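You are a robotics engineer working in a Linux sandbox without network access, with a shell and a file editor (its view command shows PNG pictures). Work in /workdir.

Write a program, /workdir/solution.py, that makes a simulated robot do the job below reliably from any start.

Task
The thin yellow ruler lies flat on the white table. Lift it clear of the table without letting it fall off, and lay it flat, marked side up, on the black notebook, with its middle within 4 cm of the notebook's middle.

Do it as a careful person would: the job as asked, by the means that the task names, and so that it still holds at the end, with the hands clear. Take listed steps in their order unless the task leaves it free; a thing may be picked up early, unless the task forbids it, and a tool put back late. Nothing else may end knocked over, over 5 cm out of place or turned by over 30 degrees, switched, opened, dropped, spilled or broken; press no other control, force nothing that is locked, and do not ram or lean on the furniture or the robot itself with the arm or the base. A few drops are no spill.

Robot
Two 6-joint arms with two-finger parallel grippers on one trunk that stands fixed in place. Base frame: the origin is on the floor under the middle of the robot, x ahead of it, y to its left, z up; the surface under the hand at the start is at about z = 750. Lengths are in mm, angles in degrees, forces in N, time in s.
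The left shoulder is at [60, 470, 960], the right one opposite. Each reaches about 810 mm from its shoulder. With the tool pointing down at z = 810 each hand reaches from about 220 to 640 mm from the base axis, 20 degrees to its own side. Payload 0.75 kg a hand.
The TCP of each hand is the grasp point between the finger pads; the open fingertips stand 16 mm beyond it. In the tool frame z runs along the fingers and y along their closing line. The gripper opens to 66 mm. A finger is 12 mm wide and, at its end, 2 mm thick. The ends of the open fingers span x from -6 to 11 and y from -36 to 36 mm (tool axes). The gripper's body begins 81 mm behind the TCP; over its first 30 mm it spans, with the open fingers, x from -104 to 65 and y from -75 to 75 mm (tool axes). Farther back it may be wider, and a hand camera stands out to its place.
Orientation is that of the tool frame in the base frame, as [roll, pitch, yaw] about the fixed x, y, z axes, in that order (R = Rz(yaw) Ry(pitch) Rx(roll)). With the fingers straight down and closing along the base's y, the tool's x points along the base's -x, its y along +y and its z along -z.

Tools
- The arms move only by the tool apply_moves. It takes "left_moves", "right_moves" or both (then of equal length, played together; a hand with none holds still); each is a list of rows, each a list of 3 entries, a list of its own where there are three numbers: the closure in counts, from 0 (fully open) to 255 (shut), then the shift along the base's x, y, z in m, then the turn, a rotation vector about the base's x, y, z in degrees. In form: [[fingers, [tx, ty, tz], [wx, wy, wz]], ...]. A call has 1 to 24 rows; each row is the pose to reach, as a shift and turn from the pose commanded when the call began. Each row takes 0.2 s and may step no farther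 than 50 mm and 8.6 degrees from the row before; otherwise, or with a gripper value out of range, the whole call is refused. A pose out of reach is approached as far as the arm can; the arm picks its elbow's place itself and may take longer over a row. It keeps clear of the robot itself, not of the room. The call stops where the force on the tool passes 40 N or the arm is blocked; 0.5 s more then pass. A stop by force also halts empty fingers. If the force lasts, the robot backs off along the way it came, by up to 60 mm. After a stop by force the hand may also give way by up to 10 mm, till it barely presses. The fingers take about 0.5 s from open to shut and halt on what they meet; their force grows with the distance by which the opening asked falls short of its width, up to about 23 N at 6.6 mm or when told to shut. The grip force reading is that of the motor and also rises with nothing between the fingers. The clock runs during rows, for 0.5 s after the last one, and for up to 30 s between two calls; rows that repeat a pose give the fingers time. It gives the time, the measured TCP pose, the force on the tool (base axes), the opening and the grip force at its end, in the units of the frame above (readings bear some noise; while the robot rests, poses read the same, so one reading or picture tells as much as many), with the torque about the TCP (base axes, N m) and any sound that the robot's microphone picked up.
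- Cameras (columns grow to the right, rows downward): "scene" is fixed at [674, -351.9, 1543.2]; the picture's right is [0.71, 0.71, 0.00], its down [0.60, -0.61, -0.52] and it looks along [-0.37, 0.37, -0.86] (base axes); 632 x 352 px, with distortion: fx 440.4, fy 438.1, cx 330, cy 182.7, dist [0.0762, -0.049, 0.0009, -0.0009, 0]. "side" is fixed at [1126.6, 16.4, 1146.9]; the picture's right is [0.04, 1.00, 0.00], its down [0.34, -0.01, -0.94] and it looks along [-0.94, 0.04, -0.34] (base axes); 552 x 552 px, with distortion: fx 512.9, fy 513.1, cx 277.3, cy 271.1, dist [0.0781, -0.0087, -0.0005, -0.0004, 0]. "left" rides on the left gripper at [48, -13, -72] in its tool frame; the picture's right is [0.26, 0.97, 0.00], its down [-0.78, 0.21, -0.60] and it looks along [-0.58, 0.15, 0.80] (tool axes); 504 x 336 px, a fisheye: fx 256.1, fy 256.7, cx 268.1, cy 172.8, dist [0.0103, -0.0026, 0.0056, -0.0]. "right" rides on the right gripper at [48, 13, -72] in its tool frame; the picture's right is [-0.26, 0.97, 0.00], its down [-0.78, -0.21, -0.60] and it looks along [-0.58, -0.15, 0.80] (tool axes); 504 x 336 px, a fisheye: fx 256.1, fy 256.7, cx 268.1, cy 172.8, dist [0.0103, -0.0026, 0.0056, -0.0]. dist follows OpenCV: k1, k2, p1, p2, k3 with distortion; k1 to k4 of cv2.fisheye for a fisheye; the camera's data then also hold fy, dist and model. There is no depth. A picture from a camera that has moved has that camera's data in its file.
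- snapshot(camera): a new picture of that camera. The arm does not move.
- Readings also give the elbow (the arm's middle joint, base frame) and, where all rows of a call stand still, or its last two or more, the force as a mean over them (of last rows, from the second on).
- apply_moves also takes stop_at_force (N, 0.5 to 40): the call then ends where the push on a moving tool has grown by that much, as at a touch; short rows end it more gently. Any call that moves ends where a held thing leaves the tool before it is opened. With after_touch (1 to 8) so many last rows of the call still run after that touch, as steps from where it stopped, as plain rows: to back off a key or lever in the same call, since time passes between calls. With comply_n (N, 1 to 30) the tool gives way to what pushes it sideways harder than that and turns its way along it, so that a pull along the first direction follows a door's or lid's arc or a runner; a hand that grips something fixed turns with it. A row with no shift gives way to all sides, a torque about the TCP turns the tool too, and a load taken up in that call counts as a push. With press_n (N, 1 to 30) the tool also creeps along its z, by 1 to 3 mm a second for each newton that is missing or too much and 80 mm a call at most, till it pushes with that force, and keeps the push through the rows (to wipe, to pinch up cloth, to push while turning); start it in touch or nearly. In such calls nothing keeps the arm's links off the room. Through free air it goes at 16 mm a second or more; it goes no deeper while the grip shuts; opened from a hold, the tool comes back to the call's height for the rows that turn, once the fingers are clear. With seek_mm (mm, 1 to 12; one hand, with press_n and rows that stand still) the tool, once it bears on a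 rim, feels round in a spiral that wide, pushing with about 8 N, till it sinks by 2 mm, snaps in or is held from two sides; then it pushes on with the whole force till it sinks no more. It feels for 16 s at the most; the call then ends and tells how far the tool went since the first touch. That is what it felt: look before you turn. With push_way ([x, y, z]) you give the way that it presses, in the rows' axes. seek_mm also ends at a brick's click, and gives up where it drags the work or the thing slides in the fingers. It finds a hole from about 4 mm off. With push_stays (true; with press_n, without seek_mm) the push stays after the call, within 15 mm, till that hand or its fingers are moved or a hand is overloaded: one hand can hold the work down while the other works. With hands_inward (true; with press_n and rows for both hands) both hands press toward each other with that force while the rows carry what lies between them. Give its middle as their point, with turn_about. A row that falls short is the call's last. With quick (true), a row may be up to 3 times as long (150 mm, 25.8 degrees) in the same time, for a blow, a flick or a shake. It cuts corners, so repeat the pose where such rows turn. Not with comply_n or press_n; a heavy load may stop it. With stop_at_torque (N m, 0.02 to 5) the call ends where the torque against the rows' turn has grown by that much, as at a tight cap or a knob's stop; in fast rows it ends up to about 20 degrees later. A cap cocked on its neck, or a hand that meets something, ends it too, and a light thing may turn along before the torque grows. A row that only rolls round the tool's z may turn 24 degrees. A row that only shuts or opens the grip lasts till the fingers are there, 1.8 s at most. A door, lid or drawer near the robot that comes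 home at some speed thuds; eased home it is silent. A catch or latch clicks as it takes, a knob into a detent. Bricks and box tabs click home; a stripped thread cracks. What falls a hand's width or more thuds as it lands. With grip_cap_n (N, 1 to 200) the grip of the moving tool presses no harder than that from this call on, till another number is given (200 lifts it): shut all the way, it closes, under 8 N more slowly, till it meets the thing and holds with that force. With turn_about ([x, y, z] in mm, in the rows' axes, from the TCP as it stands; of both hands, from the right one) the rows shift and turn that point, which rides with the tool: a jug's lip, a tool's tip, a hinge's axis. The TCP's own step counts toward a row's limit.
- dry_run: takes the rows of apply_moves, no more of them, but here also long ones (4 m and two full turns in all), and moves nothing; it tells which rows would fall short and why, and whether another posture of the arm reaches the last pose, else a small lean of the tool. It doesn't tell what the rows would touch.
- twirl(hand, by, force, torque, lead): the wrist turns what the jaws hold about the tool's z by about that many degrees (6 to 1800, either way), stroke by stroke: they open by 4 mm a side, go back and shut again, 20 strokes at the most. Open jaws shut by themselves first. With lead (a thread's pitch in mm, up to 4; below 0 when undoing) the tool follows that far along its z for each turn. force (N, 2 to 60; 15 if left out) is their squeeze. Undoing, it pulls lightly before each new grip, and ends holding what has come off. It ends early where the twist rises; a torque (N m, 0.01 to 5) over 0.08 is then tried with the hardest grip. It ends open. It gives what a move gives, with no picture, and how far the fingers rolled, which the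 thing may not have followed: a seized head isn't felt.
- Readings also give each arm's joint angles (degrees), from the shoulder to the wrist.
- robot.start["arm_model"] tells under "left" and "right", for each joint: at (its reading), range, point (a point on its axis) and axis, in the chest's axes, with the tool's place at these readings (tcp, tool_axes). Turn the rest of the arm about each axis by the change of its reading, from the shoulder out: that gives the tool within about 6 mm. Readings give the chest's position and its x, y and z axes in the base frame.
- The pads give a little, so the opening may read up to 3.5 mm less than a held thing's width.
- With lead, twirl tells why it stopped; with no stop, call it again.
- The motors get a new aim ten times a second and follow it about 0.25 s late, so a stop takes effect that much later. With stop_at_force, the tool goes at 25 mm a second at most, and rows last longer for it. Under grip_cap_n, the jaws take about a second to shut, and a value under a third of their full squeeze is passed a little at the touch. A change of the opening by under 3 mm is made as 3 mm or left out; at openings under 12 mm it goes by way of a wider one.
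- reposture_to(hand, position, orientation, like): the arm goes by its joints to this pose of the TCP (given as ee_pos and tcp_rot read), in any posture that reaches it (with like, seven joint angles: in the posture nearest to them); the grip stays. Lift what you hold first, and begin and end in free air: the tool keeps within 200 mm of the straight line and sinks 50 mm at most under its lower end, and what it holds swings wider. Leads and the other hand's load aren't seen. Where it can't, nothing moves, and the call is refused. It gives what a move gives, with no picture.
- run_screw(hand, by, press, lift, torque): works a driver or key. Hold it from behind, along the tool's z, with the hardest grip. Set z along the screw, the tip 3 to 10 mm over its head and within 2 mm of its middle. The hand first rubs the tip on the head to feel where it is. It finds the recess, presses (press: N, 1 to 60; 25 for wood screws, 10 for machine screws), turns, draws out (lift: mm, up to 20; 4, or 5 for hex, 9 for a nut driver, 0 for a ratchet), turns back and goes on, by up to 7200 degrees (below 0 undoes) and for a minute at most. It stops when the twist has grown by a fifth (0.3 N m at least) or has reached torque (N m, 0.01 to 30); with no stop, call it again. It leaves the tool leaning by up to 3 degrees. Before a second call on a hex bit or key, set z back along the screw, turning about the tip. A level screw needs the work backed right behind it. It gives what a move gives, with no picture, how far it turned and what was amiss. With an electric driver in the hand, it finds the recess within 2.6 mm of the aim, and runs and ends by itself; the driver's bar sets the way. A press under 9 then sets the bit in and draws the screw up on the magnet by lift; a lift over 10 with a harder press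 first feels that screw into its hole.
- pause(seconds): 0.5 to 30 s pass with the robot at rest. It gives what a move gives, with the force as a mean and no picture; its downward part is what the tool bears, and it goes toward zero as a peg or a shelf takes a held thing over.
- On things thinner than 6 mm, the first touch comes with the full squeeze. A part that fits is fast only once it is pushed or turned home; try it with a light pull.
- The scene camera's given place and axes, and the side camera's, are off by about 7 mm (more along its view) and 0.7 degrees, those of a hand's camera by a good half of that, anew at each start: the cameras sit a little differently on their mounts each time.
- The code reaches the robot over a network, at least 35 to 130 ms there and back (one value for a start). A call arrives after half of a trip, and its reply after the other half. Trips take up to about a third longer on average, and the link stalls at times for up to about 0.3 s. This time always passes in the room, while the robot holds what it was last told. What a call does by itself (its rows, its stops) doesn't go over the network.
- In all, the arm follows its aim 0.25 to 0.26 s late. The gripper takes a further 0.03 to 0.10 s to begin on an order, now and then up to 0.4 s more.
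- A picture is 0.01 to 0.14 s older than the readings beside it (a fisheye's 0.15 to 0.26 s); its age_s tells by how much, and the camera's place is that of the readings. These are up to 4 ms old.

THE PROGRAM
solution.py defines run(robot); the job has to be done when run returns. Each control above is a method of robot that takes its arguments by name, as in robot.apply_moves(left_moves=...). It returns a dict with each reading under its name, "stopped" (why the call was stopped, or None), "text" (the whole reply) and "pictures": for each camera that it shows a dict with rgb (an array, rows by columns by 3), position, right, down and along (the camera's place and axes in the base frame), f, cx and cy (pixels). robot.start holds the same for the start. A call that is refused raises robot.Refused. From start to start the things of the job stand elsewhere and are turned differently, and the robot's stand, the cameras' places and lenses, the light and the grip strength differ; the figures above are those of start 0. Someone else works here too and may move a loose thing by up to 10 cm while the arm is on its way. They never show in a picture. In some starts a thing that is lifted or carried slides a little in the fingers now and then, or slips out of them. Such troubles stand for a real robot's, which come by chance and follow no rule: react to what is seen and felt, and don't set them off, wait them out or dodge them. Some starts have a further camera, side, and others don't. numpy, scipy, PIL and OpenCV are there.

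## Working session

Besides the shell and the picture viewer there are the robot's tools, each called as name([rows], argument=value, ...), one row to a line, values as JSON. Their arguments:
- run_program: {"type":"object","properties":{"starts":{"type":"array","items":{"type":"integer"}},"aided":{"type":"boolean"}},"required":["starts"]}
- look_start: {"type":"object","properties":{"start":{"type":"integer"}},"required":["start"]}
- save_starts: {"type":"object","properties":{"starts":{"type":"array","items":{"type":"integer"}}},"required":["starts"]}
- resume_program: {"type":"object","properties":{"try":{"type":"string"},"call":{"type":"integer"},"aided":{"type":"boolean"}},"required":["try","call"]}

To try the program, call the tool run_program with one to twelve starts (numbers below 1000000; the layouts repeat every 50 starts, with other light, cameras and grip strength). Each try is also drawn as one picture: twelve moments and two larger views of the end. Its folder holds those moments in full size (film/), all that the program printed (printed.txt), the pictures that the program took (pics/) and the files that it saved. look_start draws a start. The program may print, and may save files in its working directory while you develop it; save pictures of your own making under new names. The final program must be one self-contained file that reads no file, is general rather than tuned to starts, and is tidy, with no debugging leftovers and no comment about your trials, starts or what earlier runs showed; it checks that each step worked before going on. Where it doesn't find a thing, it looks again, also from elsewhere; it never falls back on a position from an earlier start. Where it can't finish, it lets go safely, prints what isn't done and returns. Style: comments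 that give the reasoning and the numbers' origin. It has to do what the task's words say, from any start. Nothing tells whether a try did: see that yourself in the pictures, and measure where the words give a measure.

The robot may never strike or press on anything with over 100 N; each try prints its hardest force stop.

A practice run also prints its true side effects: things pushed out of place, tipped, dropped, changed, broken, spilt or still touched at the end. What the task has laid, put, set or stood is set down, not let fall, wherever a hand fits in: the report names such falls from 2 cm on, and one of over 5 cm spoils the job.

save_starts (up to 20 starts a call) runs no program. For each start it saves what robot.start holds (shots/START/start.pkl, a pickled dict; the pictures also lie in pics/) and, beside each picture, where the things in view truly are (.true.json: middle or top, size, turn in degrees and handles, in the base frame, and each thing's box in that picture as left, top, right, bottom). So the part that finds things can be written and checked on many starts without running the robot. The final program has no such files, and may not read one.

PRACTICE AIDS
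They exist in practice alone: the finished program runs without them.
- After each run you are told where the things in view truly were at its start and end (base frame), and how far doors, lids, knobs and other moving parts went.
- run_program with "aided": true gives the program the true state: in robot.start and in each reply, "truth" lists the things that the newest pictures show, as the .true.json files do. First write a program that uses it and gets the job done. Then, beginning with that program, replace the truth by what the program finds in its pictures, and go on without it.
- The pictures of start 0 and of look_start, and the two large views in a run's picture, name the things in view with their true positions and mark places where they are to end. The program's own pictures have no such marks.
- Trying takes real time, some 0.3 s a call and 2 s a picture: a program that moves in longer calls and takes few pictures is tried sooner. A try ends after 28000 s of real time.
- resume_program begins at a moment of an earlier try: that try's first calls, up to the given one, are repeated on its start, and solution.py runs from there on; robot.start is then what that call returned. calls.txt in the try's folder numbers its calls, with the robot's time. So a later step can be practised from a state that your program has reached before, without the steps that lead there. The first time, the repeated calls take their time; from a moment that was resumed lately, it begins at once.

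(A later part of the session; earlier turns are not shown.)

View /workdir/view/a.png

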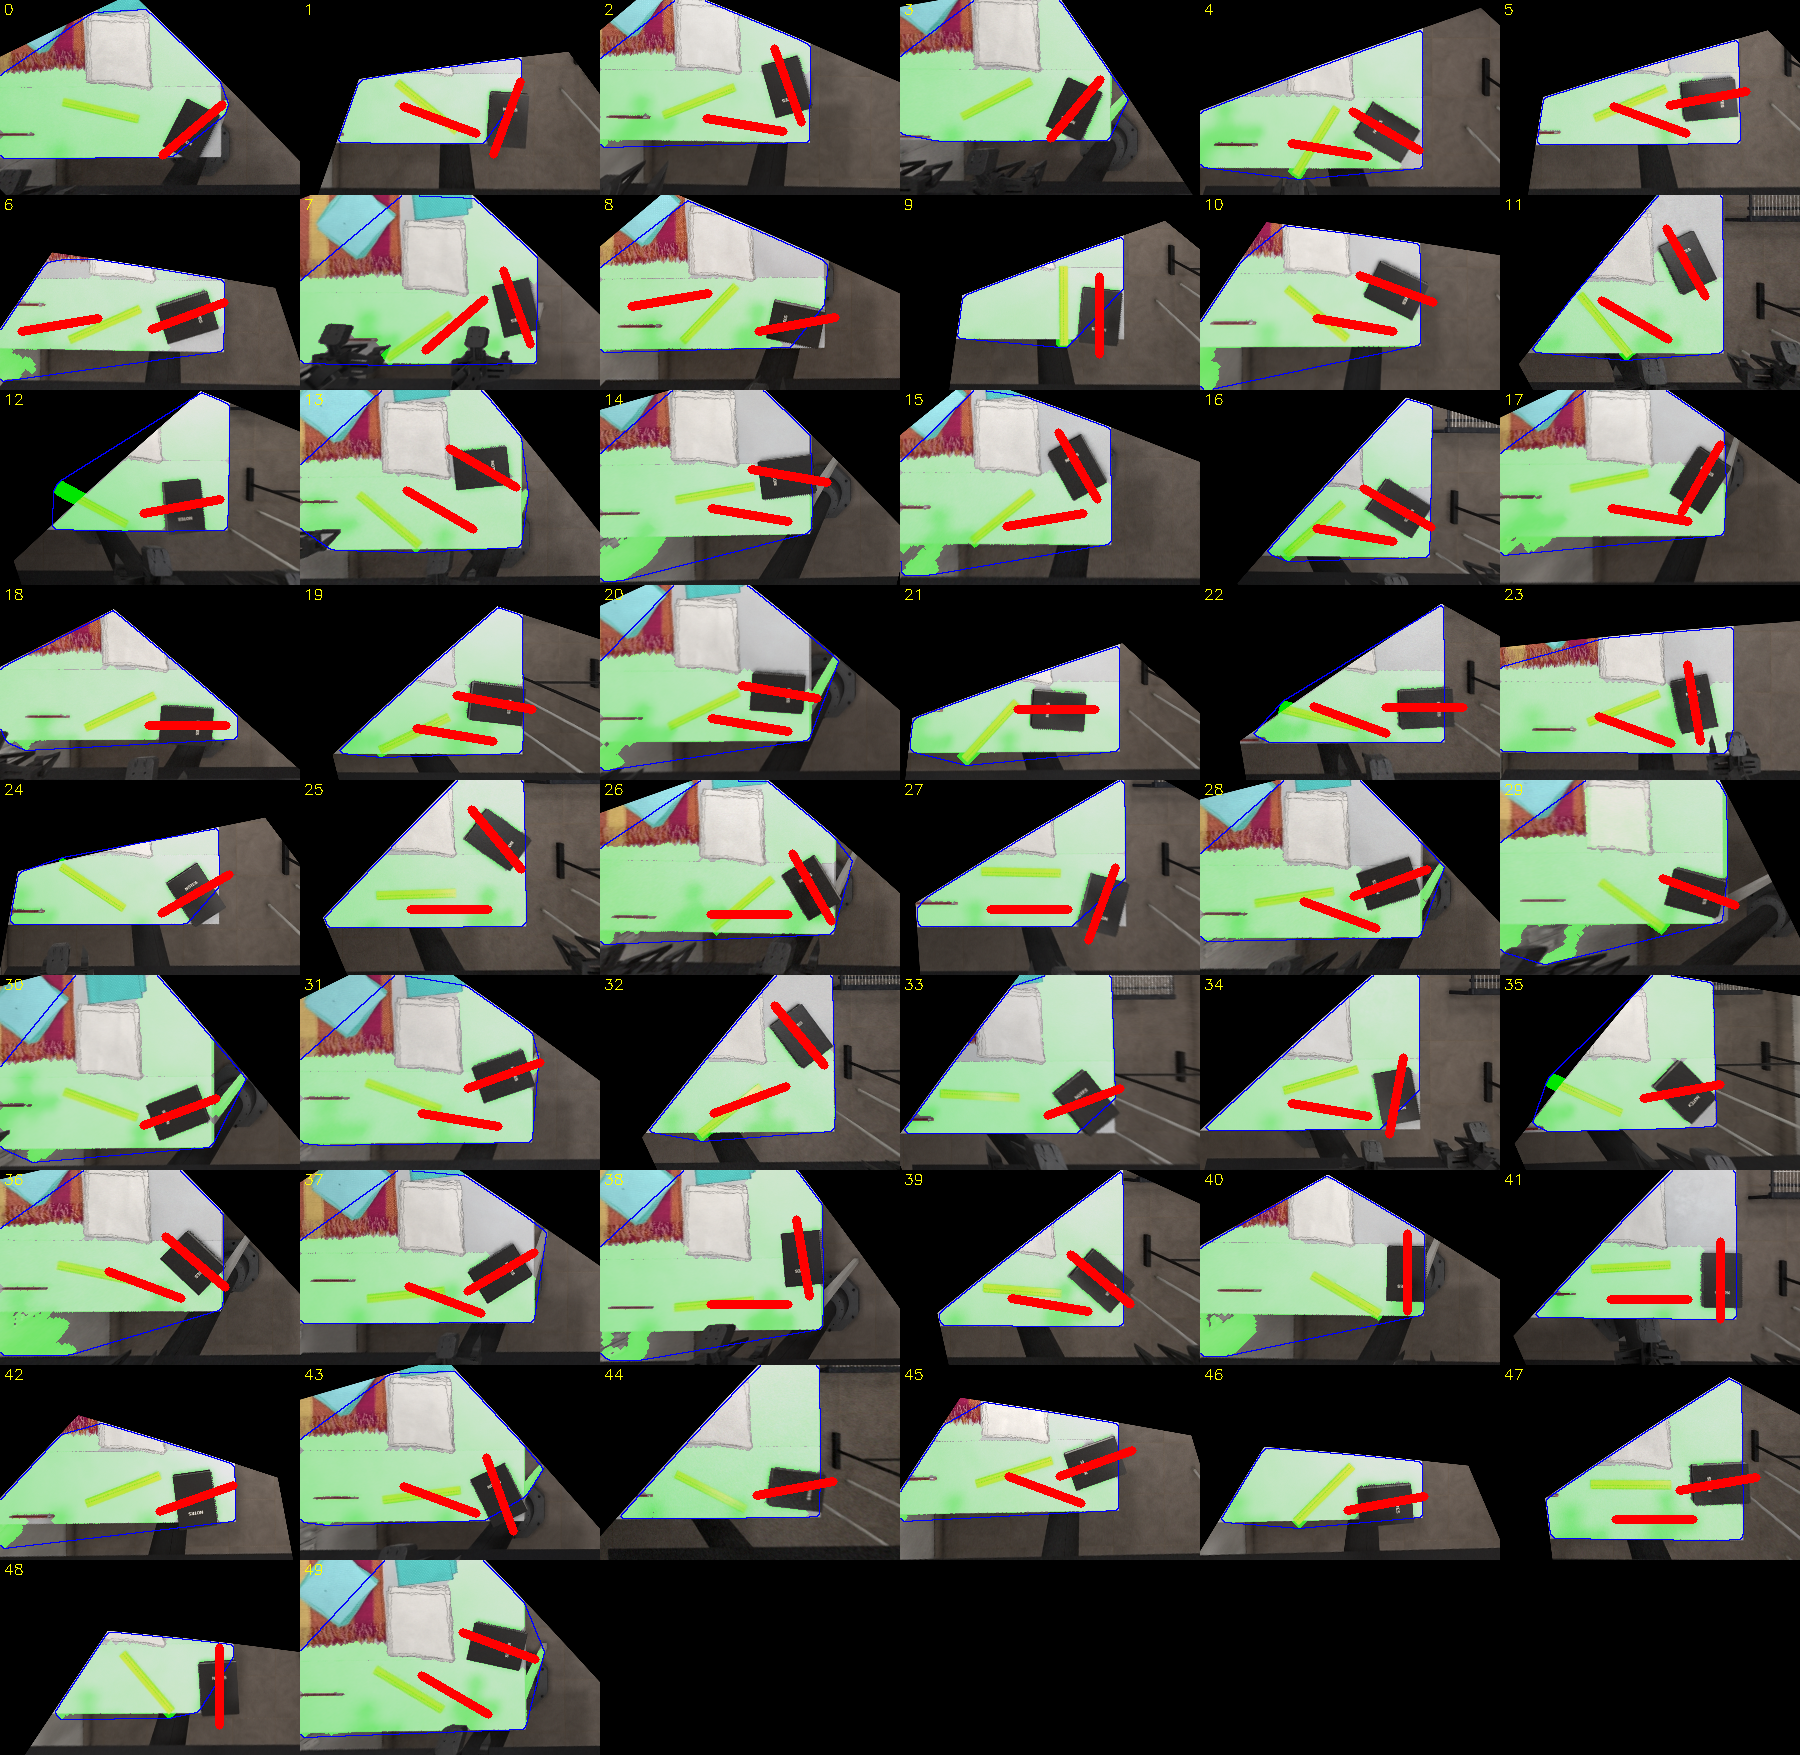

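```bash
cd /workdir; ls -la . src dev; cat src/10_geometry.py src/20_vision.py
```

```text
.:
total 56
drwxr-xr-x  9 agent agent  4096 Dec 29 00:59 .
drwxr-xr-x 22 root  root   4096 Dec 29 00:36 ..
drwxr-xr-x  2 agent agent  4096 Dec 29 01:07 dev
drwxr-xr-x  2 agent agent  4096 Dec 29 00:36 pics
drwxr-xr-x  8 agent agent  4096 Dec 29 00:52 runs
drwxr-xr-x 62 agent agent  4096 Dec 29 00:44 shots
-rw-r--r--  1 agent agent 13555 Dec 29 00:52 solution.py
drwxr-xr-x  2 agent agent  4096 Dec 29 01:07 src
drwxr-xr-x  3 agent agent  4096 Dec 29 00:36 start0
drwxr-xr-x  2 agent agent  4096 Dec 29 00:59 view

dev:
total 80
drwxr-xr-x 2 agent agent  4096 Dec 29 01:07 .
drwxr-xr-x 9 agent agent  4096 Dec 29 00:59 ..
-rw-r--r-- 1 agent agent  1166 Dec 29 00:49 an2.py
-rw-r--r-- 1 agent agent  1646 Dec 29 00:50 cam.py
-rw-r--r-- 1 agent agent 10111 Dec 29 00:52 core.py
-rw-r--r-- 1 agent agent   866 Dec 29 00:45 e1.py
-rw-r--r-- 1 agent agent  1803 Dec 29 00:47 e2.py
-rw-r--r-- 1 agent agent  1081 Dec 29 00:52 e3.py
-rw-r--r-- 1 agent agent  2363 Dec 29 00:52 exp_common.py
-rw-r--r-- 1 agent agent  1189 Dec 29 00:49 kin.py
-rw-r--r-- 1 agent agent  2238 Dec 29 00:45 lib0.py
-rw-r--r-- 1 agent agent   602 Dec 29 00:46 mont.py
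-rw-r--r-- 1 agent agent   655 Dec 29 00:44 sheet.py
-rw-r--r-- 1 agent agent  1346 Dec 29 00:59 t_det.py
-rw-r--r-- 1 agent agent  1154 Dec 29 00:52 t_fit.py
-rw-r--r-- 1 agent agent  1482 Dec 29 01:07 t_plan.py
-rw-r--r-- 1 agent agent   497 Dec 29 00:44 tab.py
-rw-r--r-- 1 agent agent   560 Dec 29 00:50 v1.py

src:
total 44
drwxr-xr-x 2 agent agent  4096 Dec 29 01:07 .
drwxr-xr-x 9 agent agent  4096 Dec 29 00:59 ..
-rw-r--r-- 1 agent agent  1967 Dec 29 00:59 10_geometry.py
-rw-r--r-- 1 agent agent 10863 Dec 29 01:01 20_vision.py
-rw-r--r-- 1 agent agent  8036 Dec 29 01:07 30_arm.py
-rw-r--r-- 1 agent agent  9157 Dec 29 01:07 40_plan.py
"""Lay the yellow ruler on the black notebook.

The ruler is about 3 mm thick, enough to be pinched by its long edges if both
fingertips touch the table. So the hand is levelled from its own picture of the
ruler, feels for the table, pinches, and carries the ruler low. Where no arm
reaches both things, one arm first sets the ruler down within the other's reach.
Every round starts with a fresh look, so a slip or a moved thing is simply dealt
with in the next round. Lengths are in mm, angles in degrees, in the base frame.
"""
from collections import namedtuple

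import cv2
import numpy as np
from scipy import ndimage
from scipy.optimize import least_squares
from scipy.spatial.transform import Rotation

TABLE_Z = 750.0                 # from the robot's description; the hands feel for the exact height
RULER = (312.0, 34.0, 2.6)      # length, width and thickness of the things, as measured
BOOK = (210.0, 155.0, 13.0)
UP = np.array([0.0, 0.0, 1.0])


def turn(rotvec):
    return Rotation.from_rotvec(rotvec, degrees=True).as_matrix()


def turn_between(a, b):
    """The rotation vector, in base axes, that takes the axes a to the axes b."""
    return Rotation.from_matrix(b @ a.T).as_rotvec(degrees=True)


def way(heading):
    """The level unit vector(s) of a heading about z."""
    a = np.radians(heading)
    return np.stack([np.cos(a), np.sin(a), np.zeros_like(a)], -1)


def heading_of(vector):
    return np.degrees(np.arctan2(vector[..., 1], vector[..., 0]))


def wrap(angle, period=360.0):
    return (angle + period / 2) % period - period / 2


def apart(a, b):
    """Distance as seen from above."""
    return np.linalg.norm((a - b)[..., :2], axis=-1)


def ramp(value, low, high):
    return np.clip((value - low) / (high - low), 0, 1)


def tool_axes(heading, lean):
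    """Fingers down, closing across the heading, the tips leaning forward along it."""
    return turn([0, 0, heading]) @ turn([0, -lean, 0]) @ np.diag([-1.0, 1.0, -1.0])


# ---------------------------------------------------------------- seeing

# The part of the table plane that an arm can reach, with half a ruler to spare.
AREA = np.array([[120.0, -560.0], [900.0, 640.0]])
CELL = 4.0


class View:
    """One picture with its camera, the colours scaled so that the table is white (1, 1, 1)."""

    def __init__(self, picture, tcp=None):
        self.tcp = tcp                                  # only for a camera that rides on a hand
        self.place = np.array(picture["position"], float)
        axes = np.column_stack([picture["right"], picture["down"], picture["along"]])
        self.axes = Rotation.from_matrix(axes).as_matrix()
        self.focal = np.array([picture["f"], picture.get("fy", picture["f"])])
        self.centre = np.array([picture["cx"], picture["cy"]])
        self.dist = np.r_[picture.get("dist", []), np.zeros(5)]
        self.fisheye = picture.get("model") == "fisheye"
        self.rgb = np.asarray(picture["rgb"], np.float32)
        top, seen = self.from_above(TABLE_Z)
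        # The table is the largest thing that is bright in all three colours.
        colours = top[seen] if seen.any() else self.rgb.reshape(-1, 3)
        low, high = np.percentile(colours.min(1), [80, 97])
        white = np.median(colours[(colours.min(1) >= low) & (colours.min(1) <= high)], axis=0)
        self.rgb = self.rgb / np.maximum(white, 1)

    def pixels(self, points):
        x, y, z = np.moveaxis((points - self.place) @ self.axes, -1, 0)
        k = self.dist
        if self.fisheye:
            r = np.hypot(x, y) + 1e-9
            t = np.arctan2(r, z)
            gain = t * np.polyval([k[3], k[2], k[1], k[0], 1], np.minimum(t * t, 2.5)) / r
            u, v = x * gain, y * gain
        else:
            x, y = x / np.maximum(z, 1), y / np.maximum(z, 1)
            r2 = np.minimum(x * x + y * y, 1.5)         # the polynomial only holds near the picture
            gain = np.polyval([k[4], k[1], k[0], 1], r2)
            u = x * gain + 2 * k[2] * x * y + k[3] * (r2 + 2 * x * x)
            v = y * gain + 2 * k[3] * x * y + k[2] * (r2 + 2 * y * y)
        return np.stack([u, v], -1) * self.focal + self.centre

    def shows(self, uv):
        rows, columns = self.rgb.shape[:2]
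        return ((uv >= 2) & (uv <= [columns - 3, rows - 3])).all(-1)

    def from_above(self, z):
        """The picture redrawn on the level plane at z (rows along x), and which cells it covers."""
        points = area_points(z)
        uv = self.pixels(points).astype(np.float32)
        top = cv2.remap(self.rgb, uv[..., 0], uv[..., 1], cv2.INTER_LINEAR)
        seen = self.shows(uv)
        if self.tcp is not None:
            # At a grazing angle, a hand's few degrees of error distort the plane beyond use.
            seen &= apart(points, self.place) < 3 * (self.place[2] - z)
        return top, seen


def area_points(z):
    x, y = np.meshgrid(*(np.arange(low, high, CELL) for low, high in AREA.T), indexing="ij")
    return np.stack([x, y, np.full(x.shape, z)], -1)


def yellowness(rgb):
    """About 0.7 on the ruler, 0 on anything grey; the green term keeps red and orange low."""
    return np.minimum(rgb[..., 0], 1.15 * rgb[..., 1]) - rgb[..., 2]


def colour_classes(top, seen):
    """Soft maps of yellow, of other strong colours, of table white and of black."""
    most, least = top.max(-1), top.min(-1)
    lit = ramp(most, 0.25, 0.4) * seen
    share = yellowness(top) / np.maximum(most, 0.1)
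    yellow = lit * ramp(share, 0.2, 0.45) * ramp(top[..., 1] / np.maximum(top[..., 0], 0.1), 0.6, 0.7)
    colourful = lit * ramp(1 - least / np.maximum(most, 0.1), 0.35, 0.5)
    white = seen * ramp(least, 0.4, 0.7) * (1 - ramp(share, 0.08, 0.2))
    black = seen * (1 - ramp(most, 0.3, 0.55))
    return yellow, np.maximum(colourful - yellow, 0), white, black


def box_mask(size, heading, grow=0.0):
    """A turned rectangle on the grid of the view from above."""
    half = int((np.hypot(size[0], size[1]) / 2 + 1.5 * abs(grow)) / CELL) + 2
    x, y = np.mgrid[-half:half + 1, -half:half + 1] * CELL
    c, s, _ = way(heading)
    beyond = np.maximum(np.abs(x * c + y * s) - size[0] / 2, np.abs(y * c - x * s) - size[1] / 2)
    return beyond.astype(np.float32)


def match_box(inner, rim, size, z, count):
    """The best places for a rectangle with a high mean of `inner` in it and of `rim` round it.

    What is hidden or out of the picture counts as nothing either way, so a thing is
    still found where an arm covers part of it. Gives (score, middle, heading) tuples.
    """
    headings = np.arange(0, 180, 4.0)
    scores = []
    for heading in headings:
        beyond = box_mask(size, heading, 20)
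        score = 0
        for image, mask in ((inner, beyond < -1), (rim, (beyond > 3) & (beyond < 18))):
            kernel = mask.astype(np.float32) / mask.sum()
            score = score + cv2.filter2D(image.astype(np.float32), -1, kernel, borderType=cv2.BORDER_CONSTANT)
        scores.append(score)
    best, which = np.max(scores, 0), np.argmax(scores, 0)
    points, found = area_points(z), []
    for _ in range(count):
        cell = np.unravel_index(best.argmax(), best.shape)
        found.append((best[cell], points[cell], headings[which[cell]]))
        best[apart(points, points[cell]) < 50] = -np.inf
    return found


def box_axes(pose):
    """A pose is the middle of the top face, the heading, and the tilts about the base's x and y."""
    return turn([pose[4], pose[5], 0]) @ turn([0, 0, pose[3]])


def box_outline(size):
    """Points round a box's top in its own frame, their outward normals, and the side of each."""
    points, normals, sides = [], [], []
    for side, (axis, sign) in enumerate([(0, 1), (0, -1), (1, 1), (1, -1)]):
        half = size[1 - axis] / 2 - 3                   # the corners are blurred
        count = int(np.clip(half, 24, 80))
        normal = sign * np.eye(3)[axis]
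        points.append(normal * size[axis] / 2 + np.outer(np.linspace(-half, half, count), np.eye(3)[1 - axis]))
        normals.append(np.tile(normal, (count, 1)))
        sides.append(np.full(count, side))
    return np.vstack(points), np.vstack(normals), np.concatenate(sides)


def fit_box(view, image, size, pose):
    """Fit a box's outline to the edges where `image` falls off outward, to a fraction of a pixel.

    Gives the pose and the share of each side (front end, rear end, left, right) that was found.
    """
    local, normals, sides = box_outline(size)
    prior = pose = np.array(pose, float)
    if view.tcp is None:                                # a fixed camera is off by about 7 mm and 0.7 degrees
        sigma, reaches = np.array([20, 20, 8, 5, 1.5, 1.5]), (8, 4, 2)
    else:                                               # a hand by up to 6 degrees
        sigma, reaches = np.array([30, 30, 10, 8, 4, 4]), (20, 10, 5, 2.5, 2)
    for reach in reaches:
        # Where a side face is turned to the camera, its lower edge forms the outline.
        facing = ((view.place - pose[:3]) @ box_axes(pose) - local) * normals
        rim = local - np.outer(facing.sum(1) > 0, UP) * size[2]

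        def project(p, shift=0.0):
            return view.pixels(p[:3] + (rim + shift) @ box_axes(p).T)

        uv = project(pose)
        along = project(pose, np.cross(UP, normals)) - uv
        out = along[:, ::-1] * [1, -1] / (np.linalg.norm(along, axis=1, keepdims=True) + 1e-9)
        out *= np.sign(((project(pose, normals) - uv) * out).sum(1, keepdims=True))
        steps = np.arange(-reach - 2, reach + 2.1, 0.5)
        line = uv[:, None] + steps[:, None] * out[:, None]
        profile = ndimage.map_coordinates(image, [line[..., 1], line[..., 0]], order=1, mode="nearest")
        fall = -ndimage.gaussian_filter1d(profile, 2.0, axis=1, order=1, mode="nearest") * view.shows(line)
        k = fall[:, 4:-4].argmax(1) + 4
        a, b, c = (fall[np.arange(len(k)), k + d] for d in (-1, 0, 1))
        # A full step of 0.7 falls by about 0.1 a sample; grain stays under 0.01.
        good = (b > 0.018) & (b >= a) & (b >= c) & (a > 0) & (c > 0)
        edge = uv + out * (steps[k] + 0.25 * (a - c) / np.minimum(a - 2 * b + c, -1e-9))[:, None]

        def misses(p):
            return ((project(p) - edge) * out).sum(1)

        def residuals(p):                               # Cauchy loss: fingers and glare make false edges
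            miss = misses(p)[good] / max(0.3, reach / 6)
            return np.r_[np.sign(miss) * np.sqrt(np.log1p(miss ** 2)), (p - prior) / sigma]

        pose = least_squares(residuals, pose, x_scale=sigma, max_nfev=20).x
    hit = good & (np.abs(misses(pose)) < 1.2)
    return pose, np.array([hit[sides == side].mean() for side in range(4)])


# middle, heading: where the thing is in the base frame, as well as this camera can tell.
# pose: the fit in the camera's own, slightly wrong, idea of that frame. sides: see fit_box.
Sighting = namedtuple("Sighting", "middle heading pose sides score view")


def sighting(view, pose, sides, score, z):
    origin, middle = view.place, pose[:3]
    if view.tcp is not None:                            # the thing lies level, so its tilt is the hand's error
        origin, middle = (view.tcp + (p - view.tcp) @ turn([pose[4], pose[5], 0]) for p in (origin, middle))
    middle = origin + (middle - origin) * (z - origin[2]) / (middle[2] - origin[2])
    return Sighting(middle, pose[3], pose, sides, score, view)


def find_ruler(view, z):
    """The ruler, with its top at about z; None unless an end and a good part of both edges show."""
    yellow, other, white, _ = colour_classes(*view.from_above(z))
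    # Yellow stripes in a cloth lose by the colours beside them.
    for score, middle, heading in match_box(yellow - other - 0.7 * white, -(yellow + 2 * other), RULER, z, 2):
        if score > 0.12:
            # Its side faces lie in shade, so the yellow ends with the top face.
            pose, sides = fit_box(view, yellowness(view.rgb), (*RULER[:2], 0), [*middle, heading, 0, 0])
            if sides[:2].max() > 0.5 and sides[2:].min() > 0.2:
                return sighting(view, pose, sides, score, z)
    return None


def find_book(view):
    """The notebook; None unless three sides show, as two don't tell its length from its width."""
    z = TABLE_Z + BOOK[2]
    yellow, other, white, black = colour_classes(*view.from_above(z))
    darkness = -np.minimum(view.rgb.min(-1), 1)
    found = []
    for score, middle, heading in match_box(0.3 * black - white - other, white, BOOK, z, 3):
        if score > 0.3:
            pose, sides = fit_box(view, darkness, BOOK, [*middle, heading, 0, 0])
            if np.sort(sides)[1] > 0.3 and sides.mean() > 0.5 and np.hypot(*pose[4:]) < 12:
                found.append(sighting(view, pose, sides, score + sides.mean(), z))
    return max(found, key=lambda s: s.score, default=None)
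```

```bash
cd /workdir; cat src/30_arm.py src/40_plan.py
```

```text
# ---------------------------------------------------------------- moving

JOINTS = [0, 1, 3, 4, 5, 6]     # the third of the seven readings is a dummy
# Friction keeps each joint about this far behind its command (measured in free air).
# At the shoulder that is 10 mm either way, a quarter of the carrying height.
DEAD_BAND = np.array([0.2, 1.0, 0.6, 0.3, 0.3, 0.3])
FULL_OPENING = 66.0


class Arm:
    """One arm. Every move starts from the measured pose and allows for the joints' dead bands."""

    def __init__(self, robot, side):
        self.robot, self.side, self.reading = robot, side, robot.start
        model, chest = robot.start["arm_model"][side], np.array(robot.start["chest position"])
        self.home = np.array(model["at"])[JOINTS]
        self.pivots = np.array(model["point"])[JOINTS] + chest
        hinges = np.array(model["axis"])[JOINTS]
        self.hinges = hinges / np.linalg.norm(hinges, axis=1, keepdims=True)
        self.home_tcp = np.array(model["tcp"]) + chest
        self.home_axes = Rotation.from_matrix(np.array(model["tool_axes"]).T).as_matrix()
        self.shoulder, elbow, wrist = self.pivots[[1, 2, 4]]
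        self.upper_arm, self.forearm, self.hand = np.linalg.norm(
            [elbow - self.shoulder, wrist - elbow, self.home_tcp - wrist], axis=1)
        self.slack = np.zeros(6)                        # how far each joint's command is ahead of it
        self.opening = FULL_OPENING                     # as commanded

    @property
    def tcp(self):
        return np.array(self.reading[self.side + "_ee_pos"], float)

    @property
    def axes(self):
        return Rotation.from_euler("xyz", self.reading[self.side + "_tcp_rot"], degrees=True).as_matrix()

    @property
    def width(self):
        return self.reading[self.side + "_gripper_width"]

    @property
    def joints(self):
        return self.solve(self.tcp, self.axes, np.array(self.reading[self.side + "_joint angles"])[JOINTS])

    def bearing(self, tcp, axes):
        """The heading of the arm's plane with the tool at this pose."""
        return heading_of(tcp - self.hand * axes[:, 2] - self.shoulder)

    def forward(self, q):
        """TCP, tool axes and Jacobian (per degree) at the joint angles q."""
        axes, shift, pivots, hinges = np.eye(3), np.zeros(3), [], []
        for step, pivot, hinge in zip(turn(self.hinges * (q - self.home)[:, None]), self.pivots, self.hinges):
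            pivots.append(axes @ pivot + shift)
            hinges.append(axes @ hinge)
            shift = shift + axes @ (pivot - step @ pivot)
            axes = axes @ step
        tcp = axes @ self.home_tcp + shift
        jacobian = np.hstack([np.radians(np.cross(hinges, tcp - np.array(pivots))), hinges]).T
        return tcp, axes @ self.home_axes, jacobian

    def solve(self, tcp, axes, q):
        """Joint angles near q for a pose, drawn in toward the shoulder if it is out of reach."""
        wrist = tcp - self.hand * axes[:, 2] - self.shoulder
        longest = self.upper_arm + self.forearm - 4     # just short of a straight elbow
        tcp = tcp - wrist * max(0, 1 - longest / np.linalg.norm(wrist))
        for _ in range(60):
            at, at_axes, jacobian = self.forward(q)
            error = np.r_[tcp - at, turn_between(at_axes, axes)]
            if np.abs(error).max() < 0.01:
                break
            step = np.linalg.solve(jacobian.T @ jacobian + 0.01 * np.eye(6), jacobian.T @ error)
            q = q + step * min(1, 15 / (np.abs(step).max() + 1e-9))
        return q

    def follow(self, path, pressing=False):
        """Run through a list of joint angles. Gives the reason if the robot stopped on the way.

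        When pressing, the command's lead over the joints is kept as it is, push included.
        """
        q, slack = self.joints, self.slack
        commands = [q + slack]
        for q_next in path:
            if not pressing:                            # a joint that sets off gets its whole dead band
                slack = np.clip(slack + 4 * (q_next - q), -DEAD_BAND, DEAD_BAND)
            q, last = q_next, commands[-1]
            (p0, a0, _), (p1, a1, _) = self.forward(last), self.forward(q + slack)
            # A row may step 50 mm and 8.6 degrees.
            pieces = int(max(np.linalg.norm(p1 - p0) / 44, np.linalg.norm(turn_between(a0, a1)) / 7.5)) + 1
            commands += list(np.linspace(last, q + slack, pieces + 1)[1:])
        poses = [self.forward(command)[:2] for command in commands]
        closure = round(255 * (1 - self.opening / FULL_OPENING))
        for first in range(0, len(poses) - 1, 24):
            (p0, a0), *rest = poses[first:first + 25]
            rows = [[closure, ((p - p0) / 1000).tolist(), turn_between(a0, a).tolist()] for p, a in rest]
            self.reading = self.robot.apply_moves(**{self.side + "_moves": rows})
            if self.reading["stopped"]:
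                break
        self.slack = commands[-1] - self.joints
        if self.reading["stopped"]:                     # the robot has dropped its lead
            self.slack = np.zeros(6)
        elif not pressing:
            self.slack = np.clip(self.slack, -DEAD_BAND, DEAD_BAND)
        return self.reading["stopped"]

    def move(self, tcp, axes, step=15.0, pressing=False):
        """Go straight to a pose, `step` mm a row, and let the arm settle there."""
        start, start_axes, q = self.tcp, self.axes, self.joints
        rotation = turn_between(start_axes, axes)
        count = int(max(np.linalg.norm(tcp - start) / step, np.linalg.norm(rotation) / 4)) + 1
        path = []
        for t in np.linspace(0, 1, count + 1)[1:]:
            q = self.solve(start + t * (tcp - start), turn(t * rotation) @ start_axes, q)
            path.append(q)
        return self.follow(path + [q], pressing)

    def travel(self, tcp, axes):
        """Go a long way by the joints, which keeps the wrist from flipping, in an upward arc."""
        bearing = wrap(self.bearing(tcp, axes) - self.bearing(self.home_tcp, self.home_axes))
        twist = wrap(heading_of(-axes[:, 0]) - self.bearing(tcp, axes)) \
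            - wrap(heading_of(-self.home_axes[:, 0]) - self.bearing(self.home_tcp, self.home_axes))
        seed = self.home + np.array([bearing / self.hinges[0, 2], 0, 0, 0, 0, twist / self.hinges[5, 2]])
        start, goal = self.joints, self.solve(tcp, axes, seed)
        way_length = np.linalg.norm(tcp - self.tcp)
        count = int(max(np.abs(goal - start).max() / 6, way_length / 30)) + 2
        t = np.linspace(0, 1, count + 1)[1:]
        path = start + np.outer(t, goal - start)
        path[:, 1] -= min(6, way_length / 50) * np.sin(np.pi * t)
        return self.follow([*path, goal])

    def set_opening(self, opening):
        """Open or shut the fingers without changing the arm's command."""
        self.opening = opening
        return self.follow([self.joints] * 4, pressing=True)

    def touch_down(self, limit=45.0):
        """Sink in 3 mm steps until the tool no longer follows; False if it meets nothing.

        The force reading is mostly joint friction, but a stall is plain to see, and it
        leaves a push of only a few newtons. A joint that is still crossing its dead
        band stalls too, so a stall only counts after a free step or a second time.
        """
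        start, convinced = self.tcp[2], False
        while start - self.tcp[2] < limit:
            before = self.tcp
            if self.follow([self.solve(before - 3 * UP, self.axes, self.joints)], pressing=True):
                return True
            if before[2] - self.tcp[2] < 1.1 and convinced:
                return True
            convinced = True
        return False

    def park(self):
        """Wait high at the arm's own side, out of the cameras' sight lines and the other arm's way."""
        outward = np.sign(self.shoulder[1])
        tcp = np.array([340.0, 400.0 * outward, 1010.0])
        if np.linalg.norm(self.tcp - tcp) > 40:
            self.travel(tcp, tool_axes(-30.0 * outward, 0))


# ---------------------------------------------------------------- planning

# The fingers may lean along the ruler and take it short of its middle; both add reach.
# lean: degrees from upright. short: mm from the ruler's middle back toward the hand.
Grasp = namedtuple("Grasp", "arm lean short")
LEANS, SHORTS = (0, 10, 20, 28, 35), (0, 25, 50, 75)
HEADINGS = np.arange(-180, 180, 10.0)
# A leg takes the ruler, held by `grasp` and pointing to `heading`, to `goal` and `goal_heading`.
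Leg = namedtuple("Leg", "grasp heading goal goal_heading final")
TIP_REACH = 16.0                # the fingertips stand this far beyond the TCP
SHELF_X, SHELF_TOP = 180.0, 840.0                       # front and top of the board the arms stand on
CARRY = 36.0                    # clears the notebook by over 2 cm, yet a slip is only a short fall


def tip_in_tool(lean):
    """The lowest point of the fingertips: with a lean, their rear corner."""
    return np.array([2.5 + 6 * np.tanh(lean / 5), 0, TIP_REACH])


def least_x(heading):
    """How near the robot the middle of a carried ruler may come, for its end to miss the shelf."""
    along = np.abs(way(heading))
    return SHELF_X + 35 + (RULER[0] * along[..., 0] + RULER[1] * along[..., 1]) / 2


def strain(grasp, middle, heading):
    """How awkward the grasp is with the ruler at these poses; infinite where it can't be had."""
    arm, lean = grasp.arm, np.radians(grasp.lean)
    ahead = way(heading)
    tips = middle - grasp.short * ahead
    fingers = np.sin(lean) * ahead - np.cos(lean) * UP
    wrist = tips - (arm.hand + TIP_REACH) * fingers - arm.shoulder
    reach = np.linalg.norm(wrist, axis=-1)
    twist = wrap(heading - heading_of(wrist))
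    bend = np.arccos(np.clip((arm.forearm ** 2 + reach ** 2 - arm.upper_arm ** 2) / (2 * arm.forearm * reach), -1, 1))
    slope = np.arcsin(wrist[..., 2] / reach) - bend
    # The sine of the angle by which the hand hangs below the forearm's line; at 0 the wrist flips.
    hang = np.sin(lean) * np.cos(np.radians(twist)) * np.sin(slope) + np.cos(lean) * np.cos(slope)
    spare = arm.upper_arm + arm.forearm - reach
    fine = (spare > 15) & (reach > 230) & (hang > 0.25) & (np.abs(twist) < 130)
    # The rear corners of the gripper's body (65 mm back, 75 mm aside, 97 mm up the fingers).
    rear = tips - 97 * fingers - 65 * (np.cos(lean) * ahead + np.sin(lean) * UP)
    fine &= (rear[..., 0] - 75 * np.abs(ahead[..., 1]) > SHELF_X + 25) | (rear[..., 2] > SHELF_TOP + 5)
    return np.where(fine, ramp(spare, 45, 15) + 0.5 * ramp(hang, 0.45, 0.25), np.inf)


def grasp_cost(grasp):
    """Upright at the middle is the surest hold: no torque, and the tips' whole width bears."""
    return (grasp.lean / 30) ** 2 + (grasp.short / 40) ** 2


def carry_path(grasp, start, heading, goal, goal_heading, step=110.0):
    """Poses of the ruler from start to goal. It turns the way that doesn't wind up the wrist."""
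    bearings = heading_of(np.array([start, goal]) - grasp.arm.shoulder)
    swing = wrap(goal_heading - bearings[1]) - wrap(heading - bearings[0]) + wrap(bearings[1] - bearings[0])
    t = np.linspace(0, 1, int(max(apart(start, goal) / step, abs(swing) / (step / 3))) + 2)
    middles, headings = start + np.outer(t, goal - start), heading + t * swing
    middles[:, 0] = np.maximum(middles[:, 0], least_x(headings))
    middles[:, 2] = TABLE_Z + CARRY
    return middles, headings


def can_carry(grasp, *ends):
    return np.isfinite(strain(grasp, *carry_path(grasp, *ends, step=25))).all()


class Table:
    """A map from one picture: how far each place is from the table's edge and from other things."""

    def __init__(self, view, ruler):
        self.view = view
        top, seen = view.from_above(TABLE_Z)
        points = area_points(TABLE_Z)
        grey = top.min(-1)
        # Shadows are soft, but even a white cloth has a hem darker than what lies beside it.
        lines = ndimage.grey_closing(grey, 5) - grey > 0.07
        bare = seen & (grey > 0.5) & (top.max(-1) - grey < 0.2) & ~lines
        if ruler is not None:
            bare |= beyond_box(points, ruler.middle, ruler.heading, RULER) < 14
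        # The bare patch round the ruler, or else the largest; narrow gaps in a hem don't link patches.
        patches, count = ndimage.label(ndimage.binary_erosion(bare, iterations=3))
        votes = np.bincount(patches.ravel(), minlength=count + 2)[1:]
        if ruler is not None:
            votes = votes + 1000 * np.bincount(patches[apart(points, ruler.middle) < 10], minlength=count + 2)[1:]
        patch = ndimage.binary_dilation(patches == 1 + votes.argmax(), iterations=3)
        self.room = ndimage.distance_transform_edt(patch) * CELL
        # The table is convex, so the hull of its white parts also takes in what lies on it.
        whites, count = ndimage.label(ndimage.binary_opening(seen & (grey > 0.62), iterations=2) | patch)
        cells = np.argwhere(np.isin(whites, np.unique(whites[patch])))
        hull = np.zeros(grey.shape, np.uint8)
        if len(cells):
            cv2.fillConvexPoly(hull, cv2.convexHull(cells[:, ::-1].astype(np.int32)), 1)
        self.inland = ndimage.distance_transform_edt(hull) * CELL
        self.shift = np.zeros(3)                        # from this picture's idea of places to the arms'

    def at(self, chart, points):
        cells = ((points - self.shift)[..., :2] - AREA[0]) / CELL
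        flat = ndimage.map_coordinates(chart, cells.reshape(-1, 2).T, order=1)
        return flat.reshape(cells.shape[:-1])


def beyond_box(points, middle, heading, size):
    """How far the points lie outside a level rectangle (negative inside)."""
    offset = points - middle
    return np.maximum(np.abs(offset @ way(heading)) - size[0] / 2, np.abs(offset @ way(heading + 90)) - size[1] / 2)


def book_costs(grasp, book, table):
    """The cost of laying the ruler on the notebook with this grasp, for each of HEADINGS."""
    cost = strain(grasp, book.middle, HEADINGS) + np.where(book.middle[0] < least_x(HEADINGS), np.inf, 0)
    if grasp.short:                                     # a push on an overhanging part would tip it
        tips = book.middle - grasp.short * way(HEADINGS)
        cost = cost + np.where(table.at(table.inland, tips) < 45, np.inf, 0)
    # Along the notebook the ruler has most support and doesn't cross the spiral.
    return cost + 0.6 * ramp(np.abs(wrap(HEADINGS - book.heading, 180)), 0, 40)


def stopovers(table, book):
    """Poses on bare table with room for the ruler and the open fingers, and a cost for tight ones."""
    points = area_points(TABLE_Z)[::5, ::5].reshape(-1, 3)
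    points = points[(table.at(table.room, points) > 50) & (table.at(table.inland, points) > 70)]
    middles, headings = np.repeat(points, len(HEADINGS), 0), np.tile(HEADINGS, len(points))
    spine = middles[:, None] + np.linspace(-0.5, 0.5, 13)[:, None] * RULER[0] * way(headings)[:, None]
    room = np.minimum(table.at(table.room, spine), beyond_box(spine, book.middle, book.heading, BOOK))
    # The inner half needs room for the fingers as well as for the ruler.
    spare = (room - np.where(np.abs(np.linspace(-1, 1, 13)) < 0.51, 45, 22)).min(1)
    keep = (spare > 0) & (middles[:, 0] > least_x(headings))
    return middles[keep], headings[keep], ramp(spare[keep], 25, 0)


def plan(arms, middle, heading, book, table, held=None):
    """The first leg of the easiest way to the notebook: straight there, or by a stopover.

    With `held`, the ruler is already in that grasp. None if there is no way.
    """
    grasps = [Grasp(arm, lean, short) for arm in arms for lean in LEANS for short in SHORTS]
    picks = [(held, heading, 0.0)] if held else [
        (g, h, grasp_cost(g) + float(strain(g, middle, h))) for g in grasps for h in (heading, heading + 180)
        if not g.short or table.at(table.inland, middle - g.short * way(h)) > 30]
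    picks = [pick for pick in picks if np.isfinite(pick[2])]
    middles, headings, onward = stopovers(table, book)
    # From a stopover, the cheapest last leg; the ruler may be taken from either end.
    last = np.full(len(middles), np.inf)
    for g in grasps:
        cost = grasp_cost(g) + book_costs(g, book, table).min()
        if np.isfinite(cost):
            last = np.minimum(last, cost + np.minimum(strain(g, middles, headings), strain(g, middles, headings + 180)))
    onward = onward + last + 1.0                        # a second pinch is a second chance to slip
    options = []
    for g, h, cost in picks:
        for goals, goal_headings, costs, final in (
                (np.tile(book.middle, (len(HEADINGS), 1)), HEADINGS, book_costs(g, book, table), True),
                (middles, headings, onward + strain(g, middles, headings), False)):
            costs = cost + costs + np.abs(wrap(goal_headings - h)) / 400
            options += [(costs[k], Leg(g, h, goals[k], goal_headings[k], final))
                        for k in np.argsort(costs)[:12] if np.isfinite(costs[k])]
    for _, leg in sorted(options, key=lambda option: option[0]):
        if can_carry(leg.grasp, middle, leg.heading, leg.goal, leg.goal_heading):
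            return leg
    return None
```

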